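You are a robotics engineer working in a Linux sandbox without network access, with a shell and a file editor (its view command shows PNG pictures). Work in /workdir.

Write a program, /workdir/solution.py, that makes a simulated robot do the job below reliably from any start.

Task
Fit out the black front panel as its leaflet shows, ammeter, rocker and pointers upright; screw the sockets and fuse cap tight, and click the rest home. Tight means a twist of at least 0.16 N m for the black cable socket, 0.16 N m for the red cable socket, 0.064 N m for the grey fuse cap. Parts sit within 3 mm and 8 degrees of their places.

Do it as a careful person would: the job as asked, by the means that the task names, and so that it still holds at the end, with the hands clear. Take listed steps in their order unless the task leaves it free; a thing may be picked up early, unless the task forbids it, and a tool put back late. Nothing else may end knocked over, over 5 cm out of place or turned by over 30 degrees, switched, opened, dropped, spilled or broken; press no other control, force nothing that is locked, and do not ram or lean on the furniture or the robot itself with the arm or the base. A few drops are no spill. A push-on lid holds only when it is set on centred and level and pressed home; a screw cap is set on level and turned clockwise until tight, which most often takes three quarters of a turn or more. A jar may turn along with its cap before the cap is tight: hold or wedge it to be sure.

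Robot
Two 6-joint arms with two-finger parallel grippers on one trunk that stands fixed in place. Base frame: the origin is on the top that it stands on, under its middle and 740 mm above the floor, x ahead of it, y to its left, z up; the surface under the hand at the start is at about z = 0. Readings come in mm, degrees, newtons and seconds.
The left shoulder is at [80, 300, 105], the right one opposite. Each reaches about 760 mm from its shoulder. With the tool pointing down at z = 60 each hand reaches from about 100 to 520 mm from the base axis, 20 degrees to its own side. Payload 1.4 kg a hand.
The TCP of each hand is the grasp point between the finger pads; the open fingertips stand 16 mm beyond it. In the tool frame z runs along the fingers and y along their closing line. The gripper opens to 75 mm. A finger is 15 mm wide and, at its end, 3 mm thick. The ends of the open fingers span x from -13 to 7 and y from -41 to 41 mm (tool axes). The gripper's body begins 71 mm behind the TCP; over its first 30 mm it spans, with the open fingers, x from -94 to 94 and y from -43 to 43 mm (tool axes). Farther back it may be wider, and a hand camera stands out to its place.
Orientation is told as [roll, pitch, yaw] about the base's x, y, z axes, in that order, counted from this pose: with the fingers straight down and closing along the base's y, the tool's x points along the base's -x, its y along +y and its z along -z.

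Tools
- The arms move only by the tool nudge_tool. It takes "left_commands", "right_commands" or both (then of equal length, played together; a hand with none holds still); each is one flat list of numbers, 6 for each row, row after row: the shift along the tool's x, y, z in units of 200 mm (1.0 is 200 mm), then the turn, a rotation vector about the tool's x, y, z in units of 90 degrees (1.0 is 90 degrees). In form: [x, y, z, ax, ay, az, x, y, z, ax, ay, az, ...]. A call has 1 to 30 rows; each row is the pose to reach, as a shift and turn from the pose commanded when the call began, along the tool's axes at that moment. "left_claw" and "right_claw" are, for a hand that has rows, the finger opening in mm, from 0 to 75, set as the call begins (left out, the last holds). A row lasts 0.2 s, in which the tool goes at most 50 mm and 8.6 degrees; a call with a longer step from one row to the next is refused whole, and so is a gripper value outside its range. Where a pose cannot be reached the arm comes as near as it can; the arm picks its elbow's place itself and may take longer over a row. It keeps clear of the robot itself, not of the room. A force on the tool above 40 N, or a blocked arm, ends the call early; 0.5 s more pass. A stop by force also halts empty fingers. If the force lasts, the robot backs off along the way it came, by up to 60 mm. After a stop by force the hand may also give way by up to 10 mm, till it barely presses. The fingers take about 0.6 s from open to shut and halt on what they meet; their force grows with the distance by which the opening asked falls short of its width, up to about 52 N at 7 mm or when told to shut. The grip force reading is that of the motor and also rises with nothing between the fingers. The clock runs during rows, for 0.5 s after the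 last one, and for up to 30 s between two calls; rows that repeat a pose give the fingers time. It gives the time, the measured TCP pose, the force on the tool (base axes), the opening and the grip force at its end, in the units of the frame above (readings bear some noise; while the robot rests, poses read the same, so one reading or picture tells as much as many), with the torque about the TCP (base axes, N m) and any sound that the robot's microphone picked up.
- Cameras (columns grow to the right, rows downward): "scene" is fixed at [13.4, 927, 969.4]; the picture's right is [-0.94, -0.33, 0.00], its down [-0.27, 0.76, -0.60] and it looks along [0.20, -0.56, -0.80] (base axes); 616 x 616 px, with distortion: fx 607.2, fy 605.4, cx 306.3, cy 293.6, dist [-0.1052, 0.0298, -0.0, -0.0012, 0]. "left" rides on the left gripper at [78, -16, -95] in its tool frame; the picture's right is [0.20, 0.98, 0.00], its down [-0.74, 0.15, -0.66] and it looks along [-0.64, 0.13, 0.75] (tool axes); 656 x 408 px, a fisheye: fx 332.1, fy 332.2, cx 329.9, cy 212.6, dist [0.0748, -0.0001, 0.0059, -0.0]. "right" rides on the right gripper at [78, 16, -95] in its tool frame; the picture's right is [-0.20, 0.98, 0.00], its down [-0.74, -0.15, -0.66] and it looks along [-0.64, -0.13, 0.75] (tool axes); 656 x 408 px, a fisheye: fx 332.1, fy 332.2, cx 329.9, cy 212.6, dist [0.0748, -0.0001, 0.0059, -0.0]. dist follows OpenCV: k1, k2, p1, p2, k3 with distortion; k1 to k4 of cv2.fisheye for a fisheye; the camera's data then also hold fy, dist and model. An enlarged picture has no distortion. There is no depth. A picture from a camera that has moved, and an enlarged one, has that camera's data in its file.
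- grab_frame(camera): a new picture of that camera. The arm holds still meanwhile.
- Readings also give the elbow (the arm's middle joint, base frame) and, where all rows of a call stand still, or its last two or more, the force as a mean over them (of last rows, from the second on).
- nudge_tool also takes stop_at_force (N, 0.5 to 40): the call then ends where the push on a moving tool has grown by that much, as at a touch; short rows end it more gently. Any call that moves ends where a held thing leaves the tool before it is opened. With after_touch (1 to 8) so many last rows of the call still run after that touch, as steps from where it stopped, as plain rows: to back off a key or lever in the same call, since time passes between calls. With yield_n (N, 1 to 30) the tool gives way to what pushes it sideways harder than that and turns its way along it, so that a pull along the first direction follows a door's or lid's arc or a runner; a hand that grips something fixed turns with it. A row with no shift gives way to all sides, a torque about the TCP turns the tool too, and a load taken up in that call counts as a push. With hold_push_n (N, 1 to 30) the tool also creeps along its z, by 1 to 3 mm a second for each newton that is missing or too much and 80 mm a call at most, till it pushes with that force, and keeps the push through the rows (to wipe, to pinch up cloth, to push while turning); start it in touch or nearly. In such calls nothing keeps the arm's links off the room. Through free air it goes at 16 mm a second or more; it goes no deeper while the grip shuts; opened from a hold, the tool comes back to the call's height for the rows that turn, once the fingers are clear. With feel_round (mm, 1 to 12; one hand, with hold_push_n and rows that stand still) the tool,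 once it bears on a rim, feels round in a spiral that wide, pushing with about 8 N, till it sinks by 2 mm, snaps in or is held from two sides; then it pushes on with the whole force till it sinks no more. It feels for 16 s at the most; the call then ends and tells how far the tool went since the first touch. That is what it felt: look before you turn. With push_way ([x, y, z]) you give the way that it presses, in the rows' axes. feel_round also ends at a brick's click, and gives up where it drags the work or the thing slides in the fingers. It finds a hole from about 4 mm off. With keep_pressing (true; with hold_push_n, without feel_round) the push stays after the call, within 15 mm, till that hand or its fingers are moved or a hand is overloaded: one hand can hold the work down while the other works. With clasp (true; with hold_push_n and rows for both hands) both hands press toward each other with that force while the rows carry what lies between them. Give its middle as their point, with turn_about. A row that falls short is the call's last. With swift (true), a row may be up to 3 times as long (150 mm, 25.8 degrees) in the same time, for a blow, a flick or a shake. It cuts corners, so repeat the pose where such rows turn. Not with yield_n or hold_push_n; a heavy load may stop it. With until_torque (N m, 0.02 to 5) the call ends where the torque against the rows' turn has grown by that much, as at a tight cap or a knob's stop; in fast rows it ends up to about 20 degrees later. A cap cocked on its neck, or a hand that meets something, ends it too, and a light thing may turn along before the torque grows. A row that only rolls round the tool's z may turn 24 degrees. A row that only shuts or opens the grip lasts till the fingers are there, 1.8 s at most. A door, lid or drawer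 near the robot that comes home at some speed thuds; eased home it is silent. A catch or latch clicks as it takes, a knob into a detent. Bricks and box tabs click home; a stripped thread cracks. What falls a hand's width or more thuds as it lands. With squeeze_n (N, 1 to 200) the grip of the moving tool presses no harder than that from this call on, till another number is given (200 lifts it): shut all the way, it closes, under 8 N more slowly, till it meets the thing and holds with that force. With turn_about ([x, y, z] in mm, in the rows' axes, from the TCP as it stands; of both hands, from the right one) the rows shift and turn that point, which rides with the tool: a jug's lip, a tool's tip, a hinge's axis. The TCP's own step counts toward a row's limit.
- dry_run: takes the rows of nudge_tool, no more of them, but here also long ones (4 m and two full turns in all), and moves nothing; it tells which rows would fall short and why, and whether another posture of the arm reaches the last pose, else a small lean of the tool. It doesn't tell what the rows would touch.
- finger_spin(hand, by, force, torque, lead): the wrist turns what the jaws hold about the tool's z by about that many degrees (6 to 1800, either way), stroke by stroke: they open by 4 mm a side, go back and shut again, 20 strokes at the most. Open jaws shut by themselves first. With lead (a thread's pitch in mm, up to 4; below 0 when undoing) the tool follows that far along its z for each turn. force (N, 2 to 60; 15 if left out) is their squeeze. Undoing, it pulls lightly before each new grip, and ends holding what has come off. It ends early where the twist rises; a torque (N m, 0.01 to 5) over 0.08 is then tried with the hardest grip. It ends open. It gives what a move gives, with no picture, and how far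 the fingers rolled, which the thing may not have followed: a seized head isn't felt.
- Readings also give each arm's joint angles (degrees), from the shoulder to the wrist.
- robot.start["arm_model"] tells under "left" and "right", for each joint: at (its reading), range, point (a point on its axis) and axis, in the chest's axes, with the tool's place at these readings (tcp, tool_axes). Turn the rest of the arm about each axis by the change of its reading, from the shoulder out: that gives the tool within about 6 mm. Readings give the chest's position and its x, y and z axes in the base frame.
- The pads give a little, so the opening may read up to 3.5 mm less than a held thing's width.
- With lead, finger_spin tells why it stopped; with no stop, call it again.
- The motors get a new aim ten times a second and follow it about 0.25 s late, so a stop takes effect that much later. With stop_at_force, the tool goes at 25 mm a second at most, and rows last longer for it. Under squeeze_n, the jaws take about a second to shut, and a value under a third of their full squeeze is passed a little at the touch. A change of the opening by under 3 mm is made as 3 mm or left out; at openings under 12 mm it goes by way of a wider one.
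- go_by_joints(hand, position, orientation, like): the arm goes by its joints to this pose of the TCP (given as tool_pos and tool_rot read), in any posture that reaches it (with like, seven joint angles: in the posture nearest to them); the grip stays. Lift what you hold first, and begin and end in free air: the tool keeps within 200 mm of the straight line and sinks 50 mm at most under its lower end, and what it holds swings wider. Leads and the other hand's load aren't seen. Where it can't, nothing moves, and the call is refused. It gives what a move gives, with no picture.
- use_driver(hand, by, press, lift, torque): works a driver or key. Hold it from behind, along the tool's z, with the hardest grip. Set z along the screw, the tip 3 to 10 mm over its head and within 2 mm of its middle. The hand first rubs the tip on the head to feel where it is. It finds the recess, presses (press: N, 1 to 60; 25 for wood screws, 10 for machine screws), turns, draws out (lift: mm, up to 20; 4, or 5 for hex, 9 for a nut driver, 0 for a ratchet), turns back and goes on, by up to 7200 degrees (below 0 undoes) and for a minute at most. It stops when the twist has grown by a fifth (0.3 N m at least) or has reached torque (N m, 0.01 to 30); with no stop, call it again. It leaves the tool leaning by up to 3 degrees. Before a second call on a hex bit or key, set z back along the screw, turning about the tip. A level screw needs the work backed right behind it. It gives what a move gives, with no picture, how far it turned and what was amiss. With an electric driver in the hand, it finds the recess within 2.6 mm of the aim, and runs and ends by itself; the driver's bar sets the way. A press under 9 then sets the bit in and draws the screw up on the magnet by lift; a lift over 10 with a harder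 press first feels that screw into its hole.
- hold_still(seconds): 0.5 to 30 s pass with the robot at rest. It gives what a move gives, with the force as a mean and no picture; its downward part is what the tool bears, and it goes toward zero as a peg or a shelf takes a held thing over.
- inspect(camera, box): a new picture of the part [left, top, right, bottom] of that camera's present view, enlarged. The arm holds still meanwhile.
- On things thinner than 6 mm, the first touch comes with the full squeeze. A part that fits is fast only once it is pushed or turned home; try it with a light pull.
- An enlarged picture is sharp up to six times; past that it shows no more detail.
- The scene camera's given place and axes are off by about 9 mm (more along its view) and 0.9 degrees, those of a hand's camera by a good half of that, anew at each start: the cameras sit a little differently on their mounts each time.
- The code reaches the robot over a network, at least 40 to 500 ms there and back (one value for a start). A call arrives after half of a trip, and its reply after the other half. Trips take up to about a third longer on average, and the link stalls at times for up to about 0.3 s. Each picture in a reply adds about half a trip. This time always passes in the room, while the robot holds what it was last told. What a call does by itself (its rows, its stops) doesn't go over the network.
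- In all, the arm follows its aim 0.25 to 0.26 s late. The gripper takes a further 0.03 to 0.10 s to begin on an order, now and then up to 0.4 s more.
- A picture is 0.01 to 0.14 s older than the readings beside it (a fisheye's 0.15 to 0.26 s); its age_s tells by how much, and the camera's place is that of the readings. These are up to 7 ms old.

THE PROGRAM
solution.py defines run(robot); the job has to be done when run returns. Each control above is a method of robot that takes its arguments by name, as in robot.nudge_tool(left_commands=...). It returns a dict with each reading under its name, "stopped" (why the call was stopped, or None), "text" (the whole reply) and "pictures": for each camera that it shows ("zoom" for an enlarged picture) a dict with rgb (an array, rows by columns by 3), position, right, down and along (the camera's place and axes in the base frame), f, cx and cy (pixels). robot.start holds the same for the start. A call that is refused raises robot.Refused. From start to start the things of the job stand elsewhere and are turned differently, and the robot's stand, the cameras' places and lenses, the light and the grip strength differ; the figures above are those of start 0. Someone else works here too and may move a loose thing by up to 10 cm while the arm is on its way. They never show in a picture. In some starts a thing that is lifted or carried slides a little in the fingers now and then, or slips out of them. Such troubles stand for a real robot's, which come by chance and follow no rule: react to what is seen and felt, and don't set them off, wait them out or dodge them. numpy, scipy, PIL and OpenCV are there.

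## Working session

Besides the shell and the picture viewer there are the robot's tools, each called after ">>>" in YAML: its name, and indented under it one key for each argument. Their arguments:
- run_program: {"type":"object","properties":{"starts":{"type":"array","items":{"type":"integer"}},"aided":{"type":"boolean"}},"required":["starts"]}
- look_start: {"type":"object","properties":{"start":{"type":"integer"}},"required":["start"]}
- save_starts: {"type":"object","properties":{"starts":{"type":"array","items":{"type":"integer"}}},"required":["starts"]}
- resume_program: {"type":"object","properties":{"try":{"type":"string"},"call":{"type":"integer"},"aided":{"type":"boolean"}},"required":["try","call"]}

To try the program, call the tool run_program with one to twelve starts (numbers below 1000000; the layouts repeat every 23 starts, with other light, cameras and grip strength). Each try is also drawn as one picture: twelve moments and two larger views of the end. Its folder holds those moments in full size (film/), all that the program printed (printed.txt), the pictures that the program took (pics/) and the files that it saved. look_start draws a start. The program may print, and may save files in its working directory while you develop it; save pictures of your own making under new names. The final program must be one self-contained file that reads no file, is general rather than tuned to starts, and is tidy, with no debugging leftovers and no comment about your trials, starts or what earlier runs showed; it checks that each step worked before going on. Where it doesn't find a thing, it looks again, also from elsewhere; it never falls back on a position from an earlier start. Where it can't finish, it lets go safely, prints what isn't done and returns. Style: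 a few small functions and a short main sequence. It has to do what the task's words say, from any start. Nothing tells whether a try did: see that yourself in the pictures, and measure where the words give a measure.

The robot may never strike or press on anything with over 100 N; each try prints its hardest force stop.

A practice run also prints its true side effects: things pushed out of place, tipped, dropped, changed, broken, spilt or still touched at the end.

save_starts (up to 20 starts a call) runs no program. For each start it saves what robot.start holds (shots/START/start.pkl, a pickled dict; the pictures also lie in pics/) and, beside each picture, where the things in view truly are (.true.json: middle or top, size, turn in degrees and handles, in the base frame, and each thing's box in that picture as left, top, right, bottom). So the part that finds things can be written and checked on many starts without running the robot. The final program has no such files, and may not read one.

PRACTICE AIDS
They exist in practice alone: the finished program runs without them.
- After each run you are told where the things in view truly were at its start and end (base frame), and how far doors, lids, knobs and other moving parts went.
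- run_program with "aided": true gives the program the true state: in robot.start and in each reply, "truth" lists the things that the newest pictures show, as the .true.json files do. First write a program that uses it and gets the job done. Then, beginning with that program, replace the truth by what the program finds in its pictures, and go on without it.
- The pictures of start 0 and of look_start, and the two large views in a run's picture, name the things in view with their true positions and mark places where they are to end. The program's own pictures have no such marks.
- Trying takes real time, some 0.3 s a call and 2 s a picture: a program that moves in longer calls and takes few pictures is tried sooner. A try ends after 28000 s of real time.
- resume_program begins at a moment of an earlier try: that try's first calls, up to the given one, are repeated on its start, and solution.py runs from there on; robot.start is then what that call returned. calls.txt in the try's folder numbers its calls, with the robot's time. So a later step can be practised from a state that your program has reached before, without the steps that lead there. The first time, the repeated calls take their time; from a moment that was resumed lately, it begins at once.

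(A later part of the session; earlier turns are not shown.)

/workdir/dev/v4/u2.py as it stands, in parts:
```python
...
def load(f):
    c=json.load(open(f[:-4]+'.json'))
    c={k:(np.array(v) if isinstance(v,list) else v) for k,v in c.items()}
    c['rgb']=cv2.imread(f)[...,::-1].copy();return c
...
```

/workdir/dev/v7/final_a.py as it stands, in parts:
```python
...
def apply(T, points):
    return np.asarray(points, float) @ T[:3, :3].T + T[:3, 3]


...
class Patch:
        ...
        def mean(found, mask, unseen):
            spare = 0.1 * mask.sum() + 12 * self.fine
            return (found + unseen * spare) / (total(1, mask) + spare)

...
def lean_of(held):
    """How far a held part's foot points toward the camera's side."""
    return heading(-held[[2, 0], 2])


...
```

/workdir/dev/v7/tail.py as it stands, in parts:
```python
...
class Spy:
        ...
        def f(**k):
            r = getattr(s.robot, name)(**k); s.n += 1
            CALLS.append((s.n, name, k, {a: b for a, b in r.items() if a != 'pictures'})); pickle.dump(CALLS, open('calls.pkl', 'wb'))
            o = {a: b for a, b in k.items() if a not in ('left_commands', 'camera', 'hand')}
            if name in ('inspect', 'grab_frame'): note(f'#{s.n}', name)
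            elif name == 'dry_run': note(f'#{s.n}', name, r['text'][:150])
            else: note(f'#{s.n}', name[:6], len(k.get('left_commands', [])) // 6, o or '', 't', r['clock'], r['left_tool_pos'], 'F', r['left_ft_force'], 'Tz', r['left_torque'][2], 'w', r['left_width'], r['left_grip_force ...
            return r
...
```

```bash
cd /workdir; sleep 60; ls -la tmp/q10*.pkl; cat > tmp/q11.py <<'E'
import sys; sys.argv=['x']
exec(open('/workdir/dev/u2.py').read())
D=sum((pickle.load(open(f,'rb')) for f in glob.glob('tmp/q10?.pkl')),[])
print(len(D),'time',np.mean([d['t'] for d in D if d['fold']]),np.mean([d['t'] for d in D if not d['fold']]))
def diff(p,a,b):
    return norm(apply(a,(0,0,0))-apply(b,(0,0,0))), np.degrees(np.arccos(min(a[:3,2]@b[:3,2],1)))
import collections
cnt=collections.Counter();tot=collections.Counter()
for d in D:
    F=d['fits'];pick=lambda b:max(F,key=lambda f:f[1]+b*(f is F[0]))
    a,b=pick(.05),pick(.12);k=(d['part'],d['fold']);tot[k]+=1
    da=diff(0,a[0],d['old']);db=diff(0,a[0],b[0])
    if da[0]>1.5 or da[1]>4 or db[0]>1.5 or db[1]>4:
        cnt[k]+=1
        if not d['fold']: print(d['run'][:3],d['run'][9:],d['n'],d['part'],f"prior {lean_of(d['prior']):.0f} old {lean_of(d['old']):.0f} | keep {lean_of(F[0][0]):.0f} {F[0][1]:.2f} | best {lean_of(a[0]):.0f} {a[1]:.2f} d {da[0]:.1f} dk {diff(0,a[0],F[0][0])[0]:.1f}")
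print({k:(cnt[k],tot[k]) for k in tot})
print('fold',[(round(lean_of(d['old'])),round(lean_of(max(d['fits'],key=lambda f:f[1])[0])),round(float(max(f[1] for f in d['fits'])),2)) for d in D if d['fold']])
E
python3 tmp/q11.py
```

```text
-rw-r--r-- 1 agent agent 861373 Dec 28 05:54 tmp/q10a.pkl
-rw-r--r-- 1 agent agent 567730 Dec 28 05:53 tmp/q10b.pkl
794 time 0.4541566089048224 0.28710586748966554
027 0 538 yellow lens prior -16 old -17 | keep -17 0.49 | best -3 0.68 d 5.1 dk 5.1
027 0 550 yellow lens prior -17 old -17 | keep -17 0.50 | best -3 0.67 d 5.0 dk 5.0
027 0 748 red socket prior 0 old 2 | keep -1 0.39 | best 2 0.44 d 0.2 dk 1.8
027 1 99 rocker prior 85 old 90 | keep 80 0.51 | best 90 0.57 d 0.0 dk 1.7
027 1 137 rocker prior 0 old 0 | keep -1 0.34 | best 2 0.41 d 7.0 dk 4.0
027 1 586 fuse prior -1 old -0 | keep 1 0.50 | best 1 0.50 d 2.8 dk 0.0
027 1 623 fuse cap prior 0 old 5 | keep 5 0.47 | best -8 0.54 d 2.6 dk 2.6
027 10 160 green lens prior -3 old -3 | keep -3 0.52 | best -16 0.60 d 6.0 dk 6.0
027 10 188 yellow lens prior 114 old 91 | keep -109 0.25 | best -109 0.25 d 4.9 dk 0.0
027 10 385 red socket prior 30 old 30 | keep 31 0.39 | best 31 0.39 d 1.7 dk 0.0
027 10 518 fuse cap prior 0 old 1 | keep 1 0.45 | best 1 0.50 d 1.7 dk 1.7
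027 14 213 yellow lens prior -100 old -99 | keep -106 0.57 | best -99 0.67 d 0.0 dk 0.7
027 14 490 fuse prior 17 old 15 | keep 17 0.61 | best 17 0.61 d 3.7 dk 0.0
027 14 522 fuse cap prior 0 old 0 | keep 0 0.43 | best 0 0.43 d 1.9 dk 0.0
027 14 639 blue knob prior 0 old 1 | keep -1 0.52 | best 1 0.59 d 0.4 dk 2.4
027 16 226 black socket prior -15 old -16 | keep -16 0.40 | best -27 0.49 d 4.7 dk 4.7
027 17 229 black socket prior 0 old 2 | keep -1 0.38 | best 2 0.44 d 0.6 dk 2.2
027 3 132 green lens prior -95 old -95 | keep -100 0.57 | best -94 0.62 d 1.0 dk 1.1
027 3 256 black socket prior 0 old 1 | keep -2 0.39 | best 1 0.47 d 0.2 dk 1.7
027 3 422 fuse prior 50 old 52 | keep 48 0.56 | best 52 0.67 d 0.0 dk 2.1
027 3 469 fuse cap prior 0 old 1 | keep -5 0.48 | best 1 0.56 d 0.0 dk 3.5
027 6 75 rocker prior -60 old -44 | keep -64 0.43 | best -44 0.53 d 0.0 dk 10.3
027 6 496 fuse cap prior 0 old 1 | keep 1 0.46 | best -8 0.54 d 1.5 dk 1.5
027 9 426 fuse prior 2 old 4 | keep 5 0.56 | best 4 0.66 d 0.1 dk 3.7
029 0 164 yellow lens prior -3 old -16 | keep -2 0.46 | best -16 0.53 d 0.0 dk 5.8
029 1 117 rocker prior -40 old -41 | keep -42 0.53 | best -41 0.62 d 0.0 dk 5.5
029 1 135 rocker prior -1 old 0 | keep -1 0.39 | best 0 0.48 d 0.0 dk 2.3
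029 1 229 green lens prior -18 old -17 | keep -17 0.47 | best 0 0.52 d 8.5 dk 8.5
029 1 268 green lens prior -5 old -20 | keep -3 0.38 | best -18 0.51 d 11.4 dk 6.8
029 6 319 red socket prior 0 old 2 | keep -2 0.39 | best 2 0.45 d 0.1 dk 1.2
029 7 235 yellow lens prior -5 old -16 | keep -5 0.53 | best -19 0.60 d 3.1 dk 6.6
029 7 290 yellow lens prior 15 old 24 | keep 15 0.67 | best 24 0.72 d 0.0 dk 4.1
029 7 612 red knob prior 10 old 9 | keep 8 0.44 | best 9 0.51 d 0.0 dk 3.9
031 231 126 rocker prior 110 old 110 | keep 105 0.52 | best 110 0.61 d 0.0 dk 1.7
031 231 368 green lens prior 90 old 107 | keep 88 0.17 | best 105 0.46 d 3.9 dk 6.4
031 231 897 red knob prior 0 old -1 | keep -2 0.46 | best -1 0.55 d 0.0 dk 1.8
031 235 567 red knob prior 15 old 14 | keep 13 0.43 | best 13 0.43 d 2.5 dk 0.0
031 235 622 blue knob prior 0 old 1 | keep -2 0.54 | best 1 0.59 d 0.0 dk 1.9
031 240 146 green lens prior -70 old -84 | keep -71 0.36 | best -55 0.50 d 11.4 dk 6.3
031 240 213 yellow lens prior 100 old 93 | keep 122 0.14 | best -162 0.21 d 2.4 dk 4.3
031 240 543 fuse cap prior 0 old 5 | keep -1 0.41 | best -9 0.51 d 4.2 dk 1.8
031 240 546 fuse cap prior 5 old -8 | keep 6 0.39 | best 6 0.39 d 2.4 dk 0.0
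031 241 82 rocker prior 5 old 5 | keep 2 0.41 | best 5 0.49 d 0.0 dk 2.2
031 241 173 yellow lens prior 85 old 94 | keep 60 0.27 | best 60 0.27 d 3.8 dk 0.0
031 242 95 rocker prior 60 old 57 | keep 59 0.60 | best 59 0.60 d 3.2 dk 0.0
031 243 274 yellow lens prior -18 old -17 | keep -17 0.38 | best -29 0.49 d 4.2 dk 4.2
031 243 299 yellow lens prior -17 old -16 | keep -17 0.34 | best -34 0.40 d 3.2 dk 2.5
031 243 344 yellow lens prior 2 old -10 | keep 2 0.26 | best 14 0.74 d 7.6 dk 6.1
031 243 389 yellow lens prior -15 old -14 | keep -12 0.49 | best -12 0.49 d 3.5 dk 0.0
031 243 617 red socket prior 0 old 2 | keep -2 0.41 | best 2 0.50 d 0.1 dk 1.5
031 243 770 fuse cap prior 0 old 1 | keep 1 0.49 | best 1 0.49 d 1.9 dk 0.0
031 243 848 red knob prior -3 old -2 | keep -9 0.30 | best 0 0.57 d 2.4 dk 4.0
031 244 177 green lens prior -3 old -15 | keep -2 0.44 | best 0 0.54 d 11.0 dk 3.3
031 244 502 fuse prior 15 old 16 | keep 16 0.47 | best 26 0.54 d 2.1 dk 2.1
031 244 504 fuse prior 16 old 17 | keep 19 0.52 | best 17 0.64 d 0.0 dk 4.1
031 245 486 fuse cap prior 0 old 1 | keep -5 0.44 | best 1 0.55 d 0.0 dk 1.8
031 245 667 blue knob prior -2 old -3 | keep -3 0.50 | best 1 0.57 d 2.6 dk 2.6
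031 246 105 rocker prior 0 old 2 | keep -4 0.42 | best 2 0.50 d 0.0 dk 0.9
031 246 181 green lens prior -115 old -126 | keep -115 0.55 | best -126 0.63 d 0.0 dk 1.3
031 246 367 black socket prior -10 old -12 | keep -12 0.36 | best -25 0.42 d 5.0 dk 5.0
031 246 586 fuse prior 1 old 2 | keep 3 0.54 | best 2 0.60 d 0.0 dk 3.1
031 246 618 fuse cap prior 0 old 0 | keep 0 0.43 | best 0 0.51 d 0.0 dk 2.1
031 247 447 fuse cap prior 1 old -7 | keep 1 0.45 | best -7 0.52 d 0.0 dk 1.9
031 249 168 green lens prior -5 old -16 | keep -4 0.51 | best -16 0.60 d 0.0 dk 5.9
031 249 291 black socket prior -15 old -16 | keep -16 0.42 | best -24 0.48 d 2.7 dk 2.7
031 249 481 fuse prior -0 old 2 | keep 1 0.53 | best 1 0.53 d 3.5 dk 0.0
031 250 466 fuse prior 1 old 2 | keep 2 0.56 | best 0 0.62 d 5.2 dk 5.2
{('ammeter', False): (0, 59), ('rocker', False): (9, 93), ('yellow lens', np.False_): (13, 105), ('yellow lens', np.True_): (11, 31), ('black socket', False): (5, 63), ('red socket', False): (4, 58), ('fuse', np.False_): (9, 55), ('fuse cap', False): (11, 66), ('red knob', False): (4, 77), ('blue knob', False): (3, 70), ('green lens', np.False_): (9, 89), ('green lens', np.True_): (5, 27), ('fuse', np.True_): (1, 1)}
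fold [(-2, -2, 0.69), (1, -3, 0.62), (6, -1, 0.64), (-3, -2, 0.75), (0, 0, 0.68), (-2, -1, 0.73), (2, -1, 0.68), (1, 1, 0.76), (1, 0, 0.72), (0, -1, 0.73), (0, 0, 0.73), (4, 4, 0.73), (1, 1, 0.79), (0, -1, 0.73), (1, 0, 0.74), (3, 2, 0.72), (-3, -2, 0.74), (-2, -2, 0.76), (0, 0, 0.72), (31, 24, 0.66), (22, 22, 0.57), (6, 6, 0.71), (1, 1, 0.7), (0, 0, 0.68), (-3, -2, 0.65), (-18, 12, 0.43), (-5, -5, 0.73), (-1, -1, 0.65), (21, 13, 0.61), (-1, 0, 0.67), (0, 0, 0.7), (0, 0, 0.68), (14, 14, 0.72), (-1, -1, 0.67), (-2, -2, 0.65), (1, 1, 0.73), (-1, -1, 0.79), (0, 0, 0.71), (-1, -1, 0.68), (2, 2, 0.73), (0, 0, 0.71), (0, 0, 0.65), (0, 1, 0.74), (24, 24, 0.54), (-18, 15, 0.74), (2, 6, 0.63), (-15, -10, 0.67), (-3, -3, 0.74), (0, 0, 0.71), (-2, -2, 0.78), (1, 0, 0.72), (3, -1, 0.63), (11, 11, 0.73), (0, 0, 0.69), (-2, -2, 0.72), (-5, -5, 0.79), (-2, -2, 0.75), (-1, -1, 0.6), (-1, -1, 0.57)]
```

```bash
cd /workdir; ls dev; wc -l dev/*.py; cat dev/bench.py
```

```text
arm.py
bench.py
blob.py
blob.sh
build.sh
e1.py
e10.py
e11.py
e12.py
e13.py
e14.py
e15.py
e16.py
e2.py
e3.py
e4.py
e5.py
e6.py
e7.py
e8.py
e9.py
final.py
geo.py
head.py
ins.sh
job.py
kin.py
kin0.py
lg.sh
lib0.py
ls.sh
main.py
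match.py
models.py
mont.py
panel.py
parts.py
plan.py
t1.py
t2.py
t3.py
t4.py
t5.py
tail.py
u2.py
util.py
v1
v2
v3
v4
v5
v6
v7
vis.py
   200 dev/arm.py
   251 dev/bench.py
     1 dev/blob.py
    16 dev/e1.py
    71 dev/e10.py
    65 dev/e11.py
    16 dev/e12.py
    28 dev/e13.py
    44 dev/e14.py
    16 dev/e15.py
    24 dev/e16.py
    19 dev/e2.py
     9 dev/e3.py
    29 dev/e4.py
    25 dev/e5.py
    12 dev/e6.py
    32 dev/e7.py
    13 dev/e8.py
    17 dev/e9.py
    34 dev/final.py
    53 dev/geo.py
     6 dev/head.py
   287 dev/job.py
    96 dev/kin.py
    19 dev/kin0.py
    73 dev/lib0.py
    16 dev/main.py
    97 dev/match.py
    34 dev/models.py
    12 dev/mont.py
    52 dev/panel.py
    91 dev/parts.py
   303 dev/plan.py
     5 dev/t1.py
    64 dev/t2.py
    18 dev/t3.py
    43 dev/t4.py
    17 dev/t5.py
    56 dev/tail.py
    80 dev/u2.py
    21 dev/util.py
   213 dev/vis.py
  2578 total
# ---------------------------------------------------------------- the loose parts on the table

FLAT = np.eye(3)[:2]
ON_TABLE = (4, 4, 0.7, 1, 1, 10)
TABLE = np.stack(np.meshgrid(np.arange(20, 700, 4.0), np.arange(-180, 820, 4.0), 12.0,
                             indexing="ij"), -1)[:, :, 0]
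# Bearing and range from the arm's foot, then the stance of the look.
SURVEY = [(-50, 200, 280, -5), (-42, 420, 350, 10), (-15, 470, 350, 10), (15, 260, 330, 0, -20, 90),
          (45, 430, 350, 10), (65, 220, 280, -5), (0, 170, 280, -5)]
VANTAGES = [(0, 0, 0), (0, 0, 45), (0, 0, -45), (0, 18, 0), (0, -18, 0), (0, 0, 90), (0, 0, -90),
            (-15, 0, 0), (-15, 0, 60), (-15, 0, -60)]
LEAFLET_SLOPE = 1.95


def outlooks(panel, swing):
    """The tool poses for a survey: over the open table, and along the panel's two sides."""
    poses = [gaze(apply(upright(*FOOT[:2], bearing + swing), (out, 0, 0)), *stance)
             for bearing, out, *stance in SURVEY]
    for place, side in ((3, -1), (5, 1)):
        target = apply(panel, (30, 140 * side, -PANEL_TOP))
        poses.insert(place, gaze(target, 300, 0, 0, swing - 12 * side - heading(target - FOOT)))
    return poses


def find_leaflet(views, panel):
    """The middle of the foot of the white leaflet behind the panel, from the light inside its rim."""
    rim = [(up / LEAFLET_SLOPE, 210 * side, up, 0, -side, 0) for side in (1, -1) for up in range(6, 150, 6)]
    rim += [(0, y, 0, 0.46, 0, 0.89) for y in range(-200, 201, 16)]
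    edge, inward = np.hsplit(np.array(rim), 2)
    poses = [panel @ upright(*place, -PANEL_TOP)
             for place in product(range(129, 170, 3), range(-60, 121, 3), range(-4, 5))]
    points = np.array([apply(T, np.vstack([edge + 3 * inward, edge - 3 * inward])) for T in poses])
    score = 0
    for view in views:
        u = view.pixels(points)
        inside, outside = np.hsplit(np.log((view.sample(u).min(2) + 5) / view.table.min()), 2)
        seen = np.minimum(*np.hsplit(view.sample(u, view.clear), 2))
        score += (seen * ramp(inside, -0.4, -0.1) * np.clip(inside - outside, -0.05, 0.15)).sum(1)
    return poses[np.argmax(score)]


def leaflet_heights(points, panel, leaflet):
    """How high the panel's leaflet, and that of the next station, stand over places on the table."""
    ours, theirs = (apply(inv(T), points) for T in (leaflet, panel @ shift(160, -575)))
    return np.maximum(*(np.clip(LEAFLET_SLOPE * (p[..., 0] + 6), 0, 270) * (abs(p[..., 1]) < 215)
                        for p in (ours, theirs)))


def things_in(views, panel, leaflet):
    """The places on the table where most views show something other than its plain top."""
    busy = []
    for view in views:
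        image = np.sqrt(view.rgb / view.table + 0.05)
        size = int(view.lens["f"] / 16) | 1
        plain = cv2.medianBlur(np.uint8(np.clip(image * 150, 0, 255)), 2 * size + 1) / 150
        odd = np.float32(ramp(norm(image - plain, axis=2), 0.05, 0.3)) * view.clear
        odd, u = cv2.GaussianBlur(odd, (0, 0), size / 7), view.pixels(TABLE)
        seen = (norm(TABLE - view.camera[:3, 3], axis=2) < 520) & (view.sample(u, view.clear) > 0.9)
        busy.append(np.ma.masked_where(~seen, view.sample(u, odd)))
    busy = np.ma.median(np.ma.stack(busy), 0).filled(0)
    x, y, _ = np.moveaxis(apply(inv(panel), TABLE), -1, 0)
    busy[(abs(x) < 133) & (abs(y) < 117) | (leaflet_heights(TABLE, panel, leaflet) > 0)] = 0
    busy = cv2.GaussianBlur(busy, (0, 0), 1.5)
    return TABLE[(busy == cv2.dilate(busy, np.ones((7, 7)))) & (busy > 0.05)]


def best_match(patch, shape, poses, axes=FLAT, reach=25):
    return max((patch.match(shape, pose, axes, reach) for pose in poses), key=lambda pair: pair[0])


def identify(views, place, parts, wanted, reach=25):
    """For each part, how well it suits the thing at a place, and its pose there."""
    def worth(view):
        rings = view.pixels(place + lathe((12, 0), (40, 0)))[None]
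        return view.scale(shift(*place)) * (view.sample(rings, view.clear).mean() - 0.3)

    patches = [Patch(view, place, 47 + reach) for view in sorted(views, key=worth)[:-4:-1] if worth(view) > 0]
    shown = {hue for hue in HUES for patch in patches if patch.colours[hue].sum() > 20}
    for part in parts if patches else ():
        if part.name.split()[0] in HUES.keys() - shown:
            continue
        for tilt in part.rests if part is wanted else part.rests[:part.usual]:
            poses = part.lies(*place[:2], tilt, views[0].floor)
            score, pose = best_match(patches[0], part.shape, poses, reach=max(reach, part.shape.radius))
            scores = [patch.match(part.shape, pose, FLAT, 6)[0] for patch in patches[1:]]
            yield np.mean([score, *scores]), part, oriented(patches[0].view, part, pose)


def oriented(view, part, pose):
    """The pose, turned about the part's own axis to where its mark shows best."""
    if not part.mark or pose[2, 2] < 0.4:
        return pose
    step = 90 * len(set(part.widths)) if part.square else 1
    poses = [pose @ turn(z=angle) for angle in range(0, 360, step)]
    light, dark = (view.sample(view.pixels(np.array([apply(T, points) for T in poses]))).min(2).mean(1)
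                   for points in part.mark)
    pose = poses[np.argmax(light - dark)]
    return pose if part.square else pose @ turn(z=slant(view, pose, np.array(part.mark[0])))


def slant(view, pose, pointer):
    """The angle between the white line of a pointer and the points that should lie along it."""
    across = np.linspace(-3.2, 3.2, 41)
    light = view.sample(view.pixels(apply(pose, pointer[:, None] + np.outer(across, (0, 1, 0))))).min(2)
    light = ramp((light - light.min(1)[:, None]) / (np.ptp(light, axis=1)[:, None] + 1), 0.3, 0.7) + 1e-6
    slope = np.polyfit(pointer[:, 0], light @ across / light.sum(1), 1)[0]
    return np.clip(np.degrees(slope), -15, 15)


class Bench:
    """What is known of the table: the panel, the leaflet, the parts still loose and other things."""

    def __init__(self, arm, panel):
        self.arm, self.panel, self.leaflet = arm, panel, None
        self.loose, self.places, self.things, self.guesses = list(PARTS), {}, [], []
        self.blanks = []  # places on the fixture where the fingers have shut on nothing
        arm.fence = panel[0, 3] + 115

    def look(self, target=None, radius=60):
        """A view of the table without the fixture, or a close one of the fixture without the fitted parts."""
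        view = self.arm.look(target, radius)
        view.cover(STAND, self.arm.stand)
        view.cover(UPPER_ARM, self.arm.upper_arm)
        view.floor = 0.0 if target is None else self.floor(target)
        if view.floor:
            view.screens.append((FIXTURE, self.panel))
            for part in PARTS:
                view.cover(HOLE, self.panel @ shift(*part.seat[:2]))
                if part not in self.loose:
                    view.screen(part.shape, self.seat(part))
        else:
            view.screen(FIXTURE, self.panel)
        return view

    def seat(self, part):
        return self.panel @ shift(*part.seat)

    def hides(self, eye, points):
        """For each point, whether the panel or the rack stands between it and an eye."""
        back = inv(self.panel)
        return FIXTURE.hits(apply(back, eye), apply(back, points)).min(0) < 1

    def floor(self, place):
        """The height of the table, or of the fixture, at a place."""
        x, y, _ = apply(inv(self.panel), place)
        share = FIXTURE.hits(np.array([x, y, 100 - PANEL_TOP]), np.array([[x, y, -PANEL_TOP]])).min()
        return round(100 * max(1 - share, 0))

    def possible(self, match):
        """Whether a match lets its part lie on something, off the seats and the blank places."""
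        _, part, pose = match
        middle, low = part.middle(pose), apply(pose, part.shape.corners)[:, 2].min()
        barred = [(self.seat(p)[:3, 3], p.widths[0] / 2 + 4) for p in PARTS] + [(place, 15) for place in self.blanks]
        return abs(low - self.floor(middle)) < 3 and all(norm((middle - place)[:2]) > gap for place, gap in barred)

    def search_panel(self, part):
        """Guesses at where a part lies if it has fallen onto the panel."""
        for x, y in product((-60, 45), (-45, 45)):
            place = apply(self.panel, (x, y - 25 * (x > 0) * (y > 0), 12))
            self.arm.travel(gaze(place, 240), left_claw=75)
            yield from identify([self.look(place, 100)], place, [part], part, 70)

    def survey(self, wanted=None, swing=0):
        """Looks over the whole table and notes which part each thing on it may be.

        With a swing it looks from other angles, and for the wanted part on the panel too."""
        views = []
        for pose in outlooks(self.panel, swing):
            self.arm.travel(pose, left_claw=0)
            views.append(self.look())
        self.leaflet = find_leaflet(views, self.panel)
        note("leaflet", six(inv(self.panel) @ self.leaflet))
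        self.things, self.places = things_in(views, self.panel, self.leaflet), {}
        ours = [place for place in self.things if apply(inv(self.panel), place)[1] > -385]
        matches = [match for place in ours for match in identify(views, place, self.loose, wanted)]
        if swing:
            matches += self.search_panel(wanted)
        self.guesses = list(filter(self.possible, matches))
        self.assign()

    def assign(self):
        """Gives each loose part that has no place the best of the guesses left."""
        for score, part, pose in sorted(self.guesses, key=lambda match: -match[0]):
            taken = [p.middle(T) for p, T in self.places.items()]
            free = all(norm(part.middle(pose) - place) > 22 for place in taken)
            if score > 0.13 and free and part in self.loose and part not in self.places:
                self.places[part] = pose
                note("guess", part.name, score, part.middle(pose), pose[2, 2], heading(pose[:, 0]))
        taken = [p.middle(T) for p, T in self.places.items()]
        self.things = [place for place in self.things if all(norm(place - p) > 48 for p in taken)]

    def vantage(self, part, attempt):
        """The tool pose from which a part shows best; each new attempt passes over one more."""
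        pose, relief = self.places[part], Relief(self, part)
        corners = apply(pose, part.shape.corners * (1.3, 1.3, 1)) + (0, 0, 2)

        def cost(T):
            eye = apply(T, CAMERA)
            hidden = self.hides(eye, corners) | (SHOULDER.hits(eye, corners).min(0) < 1)
            return min(relief.cost(T, 75), 99) + 8 * (1 + T[2, 2]) + abs(T[2, 1]) + 40 * hidden.mean()

        poses = sorted((gaze(part.middle(pose), 230, *stance) for stance in VANTAGES), key=cost)
        return next((T for T in poses[attempt:] + poses[:attempt] if self.arm.can_reach(75, T)), poses[0])

    def measure(self, part, attempt):
        """Takes a close look at a part; where it is not, that place is given up."""
        self.arm.travel(self.vantage(part, attempt), left_claw=75)
        place = part.middle(self.places.pop(part))
        self.guesses = [(score, p, T) for score, p, T in self.guesses
                        if p is not part or norm(p.middle(T) - place) > 25]
        view = self.look(place)
        found = list(filter(self.possible, identify([view], place, [part] if view.floor else self.loose, part)))
        note("measure", part.name, [(p.name, round(float(s), 2)) for s, p, _ in sorted(found, key=lambda m: -m[0])[:3]])
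        least = max([0.21, *(0.85 * score for score, _, _ in found)])
        starts = [shift(*part.middle(pose)) @ turn(z=yaw) @ shift(*-part.middle(pose)) @ pose
                  for score, seen, pose in found if seen is part and score > least for yaw in (0, -6, 6)]
        pose, support = max([(None, 0), *(fit(view, part.shape, start, ON_TABLE) for start in starts)],
                            key=lambda pair: pair[1])
        if support > 0.25:
            self.places[part] = oriented(view, part, pose)
            note("  at", apply(inv(self.panel), part.middle(pose)), "low", apply(pose, part.shape.corners)[:, 2].min(), "tilt", pose[2, 2], "yaw", heading(self.places[part][:, 0]), support)
            show(view, part.shape, self.places[part], part)
        return part in self.places

    def confirm(self, part):
        """The pose of a part, seen from just over it if it shows; it must not have moved much."""
        pose = self.places[part]
        view = self.look(part.middle(pose))
        view.screens.append((SHOULDER, np.eye(4)))
        note("shows", view.shows(apply(pose, part.shape.corners)).mean())
        if view.shows(apply(pose, part.shape.corners)).mean() < 0.45:
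            return pose
        score, pose = Patch(view, part.middle(pose), 72).match(part.shape, pose, FLAT, 12)
        pose, support = fit(view, part.shape, pose, ON_TABLE)
        note("confirm", part.middle(pose) - part.middle(self.places[part]), six(inv(self.places[part]) @ pose)[3:], score, support)
        show(view, part.shape, pose, part)
        if score < 0.15 or support < 0.2:
            raise Mishap("it is not where it was")
        self.places[part] = pose
        return pose

    def find(self, part):
        """Looks at the places where a part may be, and over the whole table when they run out."""
        for attempt, swing in enumerate((None, 0, 12, -12)):
            if swing is not None:
                self.survey(part, swing)
            for _ in range(3):
                if part in self.places and self.measure(part, attempt):
                    return self.places[part]
                self.assign()
        raise Lost("it is not to be found")
```

```bash
cd /workdir; cat dev/plan.py; cat tmp/ed.py
```

```text
# ---------------------------------------------------------------- room for the hand

PAD = 12.0  # the point of the pads that takes a part lies this far beyond the TCP


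def skin(*solids, step):
    """Points all over the faces of convex solids."""
    points = [weights @ solid[face] for solid in solids for face in ConvexHull(solid).simplices
              for n in [int(np.ptp(solid[face], axis=0).max() / step) + 1]
              for weights in [np.array([(i, j, n - i - j) for i in range(n + 1)
                                        for j in range(n + 1 - i)]) / n]]
    points = np.vstack(points)
    return points[np.unique((points / step * 1.5).round(), axis=0, return_index=True)[1]]


FINGER_SKIN = np.vstack([FINGERS[1].corners] + [
    skin(points, step=step) for (_, points), step in zip(FINGERS[1].solids, (3, 6, 9, 12))])
BODY_SKIN = skin(block(112, 92, -135, -68, -42), block(36, 40, -122, -84, 78, -17),
                 block(60, 30, -130, -95, 35, -17), step=14)
WRIST_SKIN = skin(block(150, 76, -40, 92, 40), step=25)


def hand_points(T, q, opening):
    """Points all over the hand; those away from the fingertips are lowered, for a margin."""
    finger = FINGER_SKIN + (0, opening / 2, 0)
    hand = np.vstack([finger, finger * (1, -1, 1), BODY_SKIN])
    hand = apply(T, hand) - np.outer(ramp(hand[:, 2], 0, -50), (0, 0, 5))
    return np.vstack([hand, apply(links(q)[3], WRIST_SKIN)])


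class Relief:
    """The heights of all that stands on the table, save one part, tightly and with room to spare."""

    CORNER = np.array([-200, -300])

    def __init__(self, bench, part):
        self.offsets = bench.arm.errors[:6]
        things = [(FIXTURE, bench.panel), (STAND, bench.arm.stand)]
        things += [(p.shape, bench.seat(p)) for p in PARTS if p not in bench.loose]
        things += [(p.shape, pose) for p, pose in bench.places.items() if p is not part]
        solids = [apply(pose, points) for shape, pose in things for _, points in shape.solids]
        cells = np.moveaxis(np.mgrid[:1100, :1300, :1], 0, -1)[:, :, 0] + (*self.CORNER, 0)
        heights = np.float32(leaflet_heights(cells, bench.panel, bench.leaflet))
        self.tight = cv2.dilate(self.add(heights, solids), np.ones((3, 3)))
        clutter = [lathe((40, 0), (40, 18)) + place for place in bench.things]
        self.roomy = cv2.dilate(self.add(heights, clutter), np.ones((13, 13)))

    def add(self, heights, solids):
        drawn = np.zeros_like(heights)
        for points in sorted(solids, key=lambda points: points[:, 2].max()):
            outline = cv2.convexHull(np.int32(points[:, 1::-1] - self.CORNER[::-1] + 0.5))
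            cv2.fillConvexPoly(drawn, outline, points[:, 2].max())
        return np.maximum(heights, drawn, out=heights)

    def cells(self, points):
        return tuple(np.clip(points[:, :2] - self.CORNER + 0.5, 0, 1099).astype(int).T)

    def cost(self, T, opening):
        """How awkward a tool pose is; infinite where the hand cannot be."""
        q = joints_for(T)
        slack, room = slack_of(q - self.offsets), own_room(q - self.offsets, opening)
        if slack < 2.5 or room < -2:
            return np.inf
        points = hand_points(T, q, opening)
        cells = self.cells(points)
        if (points[:, 2] - self.tight[cells]).min() < 0.5:
            return np.inf
        crowded = np.mean(points[:, 2] < self.roomy[cells] + 3)
        return 30 * crowded ** 0.5 + max(16 - room, 0) ** 2 / 30 + 15 / slack + 25 / (q[2] - 14)

    def clear_spots(self, panel):
        """The four roomiest places on the panel's part of the table, in easy reach."""
        spots = np.array([apply(panel, (x, y, -PANEL_TOP))
                          for x in range(-280, 111, 15) for y in range(-300, 201, 15)])
        out = norm(spots[:, :2] - FOOT[:2], axis=1)
        spots = spots[(spots[:, 0] > 100) & (out > 180) & (out < 400) & (norm(spots, axis=1) > 190)]
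        room = cv2.distanceTransform(np.uint8(self.roomy == 0), cv2.DIST_L2, 3)[self.cells(spots)]
        for _ in range(4):
            spot, most = spots[room.argmax()], room.max()
            room[norm(spots - spot, axis=1) < 70] = 0
            if most > 24:
                yield spot


# ---------------------------------------------------------------- choosing the way of a part


@dataclass(eq=False)
class Grasp:
    tool: np.ndarray     # the tool's pose on the table
    held: np.ndarray     # the part's pose in the tool, once the fingers have squared it
    opening: float
    cost: float


def hover(T):
    return shift(z=20) @ T @ shift(z=-25)


def hold(height, spin=0, lean=0):
    """A part's pose in the tool, with the pads on its axis at a height."""
    return inv(downward((0, 0, height), spin, lean) @ shift(z=-PAD))


def lean_of(held):
    """How far a held part's foot points toward the camera's side."""
    return heading(-held[[2, 0], 2])


def swung(held, angle):
    """A hold after the part has swung between the pads."""
    return shift(z=PAD) @ turn(y=angle) @ shift(z=-PAD) @ held


def tipped(angle, tilt):
    """A tilt that lifts the side that lies in the direction of an angle."""
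    return turn(z=angle) @ turn(y=-tilt) @ turn(z=-angle)


def folding(part, wall, held):
    """The tool's poses that put a slim part's foot under the panel's edge, rise and end on the panel's side."""
    lean, length = lean_of(held), apply(inv(held), (0, 0, PAD))[2]
    tilt = max(lean - 88, -12)
    out, drop = length * np.sin(np.radians(lean - tilt)), length * np.cos(np.radians(lean - tilt))
    low, high = min(20 + drop, 45), max(length + 14, 42)
    stages = ((out + 10, low, tilt), (out - 7.5, low, tilt), (0.7 * out, high, 0),
              (7, high - 1, 3 * (part.widths[0] - 12)))
    return [wall @ downward((out, 0, up), 0, tilt) @ shift(z=-PAD) for out, up, tilt in stages]


class Plan:
    """The ways to take one part and bring it home, among all that stands on the table."""

    def __init__(self, bench, part):
        self.arm, self.part, self.panel, self.seat = bench.arm, part, bench.panel, bench.seat(part)
        self.relief, self.known = Relief(bench, part), {}
        self.skin = skin(*(points for _, points in part.shape.solids), step=3)
        self.spots = list(self.relief.clear_spots(bench.panel))

    def once(self, work, T):
        """The result of some work for a pose, kept for poses that differ only by a symmetry."""
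        key = work, (T[:3, 2 * (not self.part.mark):].round(2) + 0).tobytes()
            self.known[key] = work(T)

    def grasps(self, pose, leans, place, skew=0, up=0, roll=0.3):
        """The grasps of the part at a pose by a place on it, leaning from that place's z by given angles.

        With skew the fingers come turned and straighten the part; up takes it that much higher;
        roll limits the slope of their closing line."""
        part, pad = self.part, (pose @ place)[:3, 3]
        skewed = shift(*pad) @ turn(z=skew) @ shift(*-pad) @ pose
        for spin in range(0, 360, 90 if part.square or place[2, 2] < 0.5 else 15):
            for lean in leans if abs((pose @ place @ turn(z=spin))[2, 1]) < roll else ():
                tool = shift(z=up) @ skewed @ place @ inv(hold(0, spin, lean))
                if tool[2, 2] < -0.62:
                    cost, opening = self.room(tool, pose)
                    if cost < np.inf:
                        cost += 0.3 * abs(skew) + 1.5 * up + 7 * np.arccos(min(-tool[2, 2], 1)) + 15 * abs(tool[2, 1])
                        yield Grasp(tool, inv(tool) @ skewed, opening, cost)

    def room(self, tool, pose):
        """The cost and the opening with which the fingers can get round the part at a pose."""
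        x, y, z = apply(inv(tool) @ pose, self.skin).T
        between = (z < 17) & (x < 9) & (x > 0.88 * z - 21)
        width = 2 * abs(y[between]).max(initial=0)
        if width > 70 or z[between].min(initial=16) > 10:
            return np.inf, 0
        best = np.inf, 0
        for spare in (4, 8, 14):
            opening = min(width + spare, 75)
            cost = self.relief.cost(tool, opening) + 24 / spare
            if cost == np.inf:
                break
            best = min(best, (cost, opening))
        return best if best[0] < np.inf and self.relief.cost(hover(tool), best[1]) < np.inf else (np.inf, 0)

    def dock(self, held):
        """The cost of the best way to bring the part home in a hold, and its pose there."""
        part, ways = self.part, []
        for yaw in range(0, 1 if part.mark else 360, 15):
            pose = self.seat @ turn(z=yaw)
            ways.append((max(self.relief.cost(shift(z=up) @ pose @ inv(held), max(part.widths) + 8)
                             for up in (3, part.travel + 10)), pose))
        return min(ways, key=lambda way: way[0])

    def wall(self, held):
        """The cost and the frame of the best place on the panel's sides for swinging the part down."""
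        walls = [self.panel @ upright(x, 95 * side, 90 * side, -PANEL_TOP)
                 for side in (1, -1) for x in range(-60, 61, 30)]
        ways = [(max(self.relief.cost(T, 12) for T in folding(self.part, wall, held)[:3]), wall)
                for wall in walls]
        return min(ways, key=lambda way: way[0])

    def askew(self, held):
        return abs(lean_of(held)) > self.part.lean + 8

    def onward(self, held):
        """The cost of going home from a hold without setting the part down."""
        part = self.part
        off = norm(apply(inv(held), (0, 0, PAD)) - (0, 0, part.grip))
        if off > (5.5 if part.slim else 7) or abs(held[1, 2]) > 0.2:
            return np.inf
        if not self.askew(held):
            return self.dock(held)[0]
        if part.slim and 0 < lean_of(held) < 103:
            return self.wall(held)[0] + self.once(self.onward, hold(part.grip))
        return np.inf

    def direct(self, pose):
        """The cost and the grasp of each way to fit the part from a pose without setting it down."""
        part = self.part
        leans = range(-part.lean, 1 + (95 if part.slim else part.lean), 5)
        return [(grasp.cost + self.once(self.onward, grasp.held), grasp)
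                for grasp in self.grasps(pose, leans, shift(z=part.grip))]

    def prospect(self, pose):
        """The cost still to come for the part lying at a pose."""
        costs = [cost for cost, _ in self.direct(pose)]
        if pose[2, 2] < 0.9 and not self.part.slim:
            grasps = self.grasps(pose, range(-55, 56, 5), shift(z=self.part.grip))
            costs += [20 + grasp.cost for grasp in grasps]
        return min([90, *costs])

    def stopover(self, held):
        """The cost of the best way to set the part down, the tool's pose there and the part's."""
        part, ways = self.part, [(np.inf, None, None)]
        side = max(max(tilt) for tilt in part.rests if max(tilt) < 180)

        def landed(spot, yaw, tilt):
            T = downward((0, 0, 0), heading(spot - FOOT) + yaw, tilt) @ held
            return shift(*spot[:2] - part.middle(T)[:2], -apply(T, part.shape.corners)[:, 2].min()) @ T

        for rest in (0, side, -side):
            tilt = wrap(lean_of(held) - rest) if abs(held[1, 2]) < 0.7 else 0
            short = np.sign(tilt) * np.clip(abs(tilt) - 33, 0, 12)  # it tips the rest of the way
            for spot, yaw in product(self.spots, range(-120, 121, 30)) if abs(tilt) < 62 else ():
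                tool = landed(spot, yaw, tilt - short) @ inv(held)
                cost = self.relief.cost(shift(z=5) @ tool, max(part.widths) + 14) + abs(tilt) / 12 + abs(short) / 3
                cost += 30 * (part.slim and not rest)
                if cost < min(way[0] for way in ways):
                    pose = landed(spot, yaw, tilt)
                    outlook = part.resting(*spot[:2], *plain_rest(part, pose, abs(rest)))
                    ways.append((cost + 5 + self.once(self.prospect, outlook), tool, pose))
        return min(ways, key=lambda way: way[0])

    def detours(self, pose, cramped=False):
        """The cost and the grasp of each way to take the part from a pose and set it down elsewhere."""
        part, lying = self.part, pose[2, 2] < 0.9
        middle = shift(z=part.height / 2)
        places = [(0, shift(z=part.grip)), (6, middle)]
        if lying and part.slim:
            places += [(10, shift(z=4)), (8, middle @ turn(x=90))]
        skews = (0, -15, 15, -30, 30, -45, 45) if part.square or lying else (0,)
        ups = (0, 4, 8) if part.square or not lying else (0, 2, 4) if cramped else (0,)
        ways = [(extra + grasp.cost, grasp) for (extra, place), skew, up in product(places, skews, ups)
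                for grasp in self.grasps(pose, range(-180, 180, 5 if skew == up == 0 else 10), place, skew, up,
                                         0.55 if cramped else 0.3)]
        return [(cost + self.once(self.stopover, grasp.held)[0], grasp)
                for cost, grasp in sorted(ways, key=lambda way: way[0])[:100]]

    def choose(self, pose, doubt):
        """The best grasp of the part at a pose; doubt stirs the ranking, for a new try."""
        stir, ways = np.random.default_rng(doubt), []
        for limit, more in ((22, self.direct), (55, self.detours), (np.inf, lambda T: self.detours(T, True))):
            ways = sorted(ways + more(pose), key=lambda way: way[0] + 2 * doubt * stir.random())
            for cost, grasp in ways:
                if cost < limit and self.arm.can_reach(grasp.opening, hover(grasp.tool), grasp.tool):
                    note("plan", cost, grasp.cost, "lean", lean_of(grasp.held), "tilt", np.degrees(np.arcsin(-grasp.tool[2, 0])), "pad", apply(inv(grasp.held), (0, 0, PAD)), "open", grasp.opening, "direct" if self.onward(grasp.held) < np.inf else "detour")
                    return grasp
        raise Mishap("there is no room to take it")

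    def dip(self, home, held, wish):
        """The direction near a wished one, in the part's frame, in which its foot is tipped up."""
        part, rim = self.part, shift(z=self.part.travel) @ home
        return min(range(45, 360, 90) if part.square else range(0, 360, 30),
                   key=lambda angle: abs(wrap(angle - wish)) / 30 + self.relief.cost(
                       rim @ tipped(angle, part.dip) @ inv(held), max(part.widths)))

    def press(self, doubt):
        """The pose of the shut fingers on top of the part in its seat; doubt passes over the best."""
        top = apply(self.seat, (0, 0, self.part.height))
        poses = [downward(top, heading(top - FOOT) + yaw, lean) @ shift(-1.2 - np.clip(lean / 2, -4, 4), 0, -16)
                 for lean in (0, 5, 10, 15, 20, 25, -10) for yaw in (0, 45, -45, 90, -90)]
        poses.sort(key=lambda T: 8 * np.arccos(min(-T[2, 2], 1)) + self.relief.cost(shift(z=20) @ T, 0)
                   + 20 / max(slack_of(joints_for(pushing(T, top, (0, 0, -35)))), 0.1))
        return next((T for T in poses[doubt:] if self.arm.can_reach(0, T, pushing(T, top, (0, 0, -35)))), poses[0])

    def arc(self, opening):
        """The tool's poses, clockwise, through the widest turn that it can give the part in its seat."""
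        pad = apply(self.seat, (0, 0, self.part.grip + 2))
        poses = [downward(pad, heading(pad - FOOT) - yaw) @ shift(z=-PAD) for yaw in range(-112, 113, 8)]
        arcs = groupby(poses, lambda T: self.relief.cost(T, opening) < np.inf and self.arm.can_reach(opening, T))
        return max((list(arc) for free, arc in arcs if free), key=len, default=poses[-5:])


def plain_rest(part, pose, tilt):
    """The yaw, in steps of 15 degrees, and the tilt of a resting pose like the given one."""
    if tilt == 0:
        return 15 * round(heading(pose[:, 0]) / 15) % 90 * part.square, (0, 0)
    tilt = (tilt, 0) if part.square and abs(pose[2, 1]) > 0.7 else (0, tilt)
    return 15 * round((heading(pose[:, 2]) - heading(turn(*tilt)[:, 2])) / 15) % 360, tilt
def sub(f,a,b,n=1):
    s=open(f).read(); assert a in s,(f,a[:50]); open(f,'w').write(s.replace(a,b,n))
def between(f,a,b,new):
    s=open(f).read(); i=s.index(a); j=s.index(b,i) if b else len(s); open(f,'w').write(s[:i]+new+s[j:])
A,B,P,J,V='dev/arm.py dev/bench.py dev/plan.py dev/job.py dev/vis.py'.split()
```

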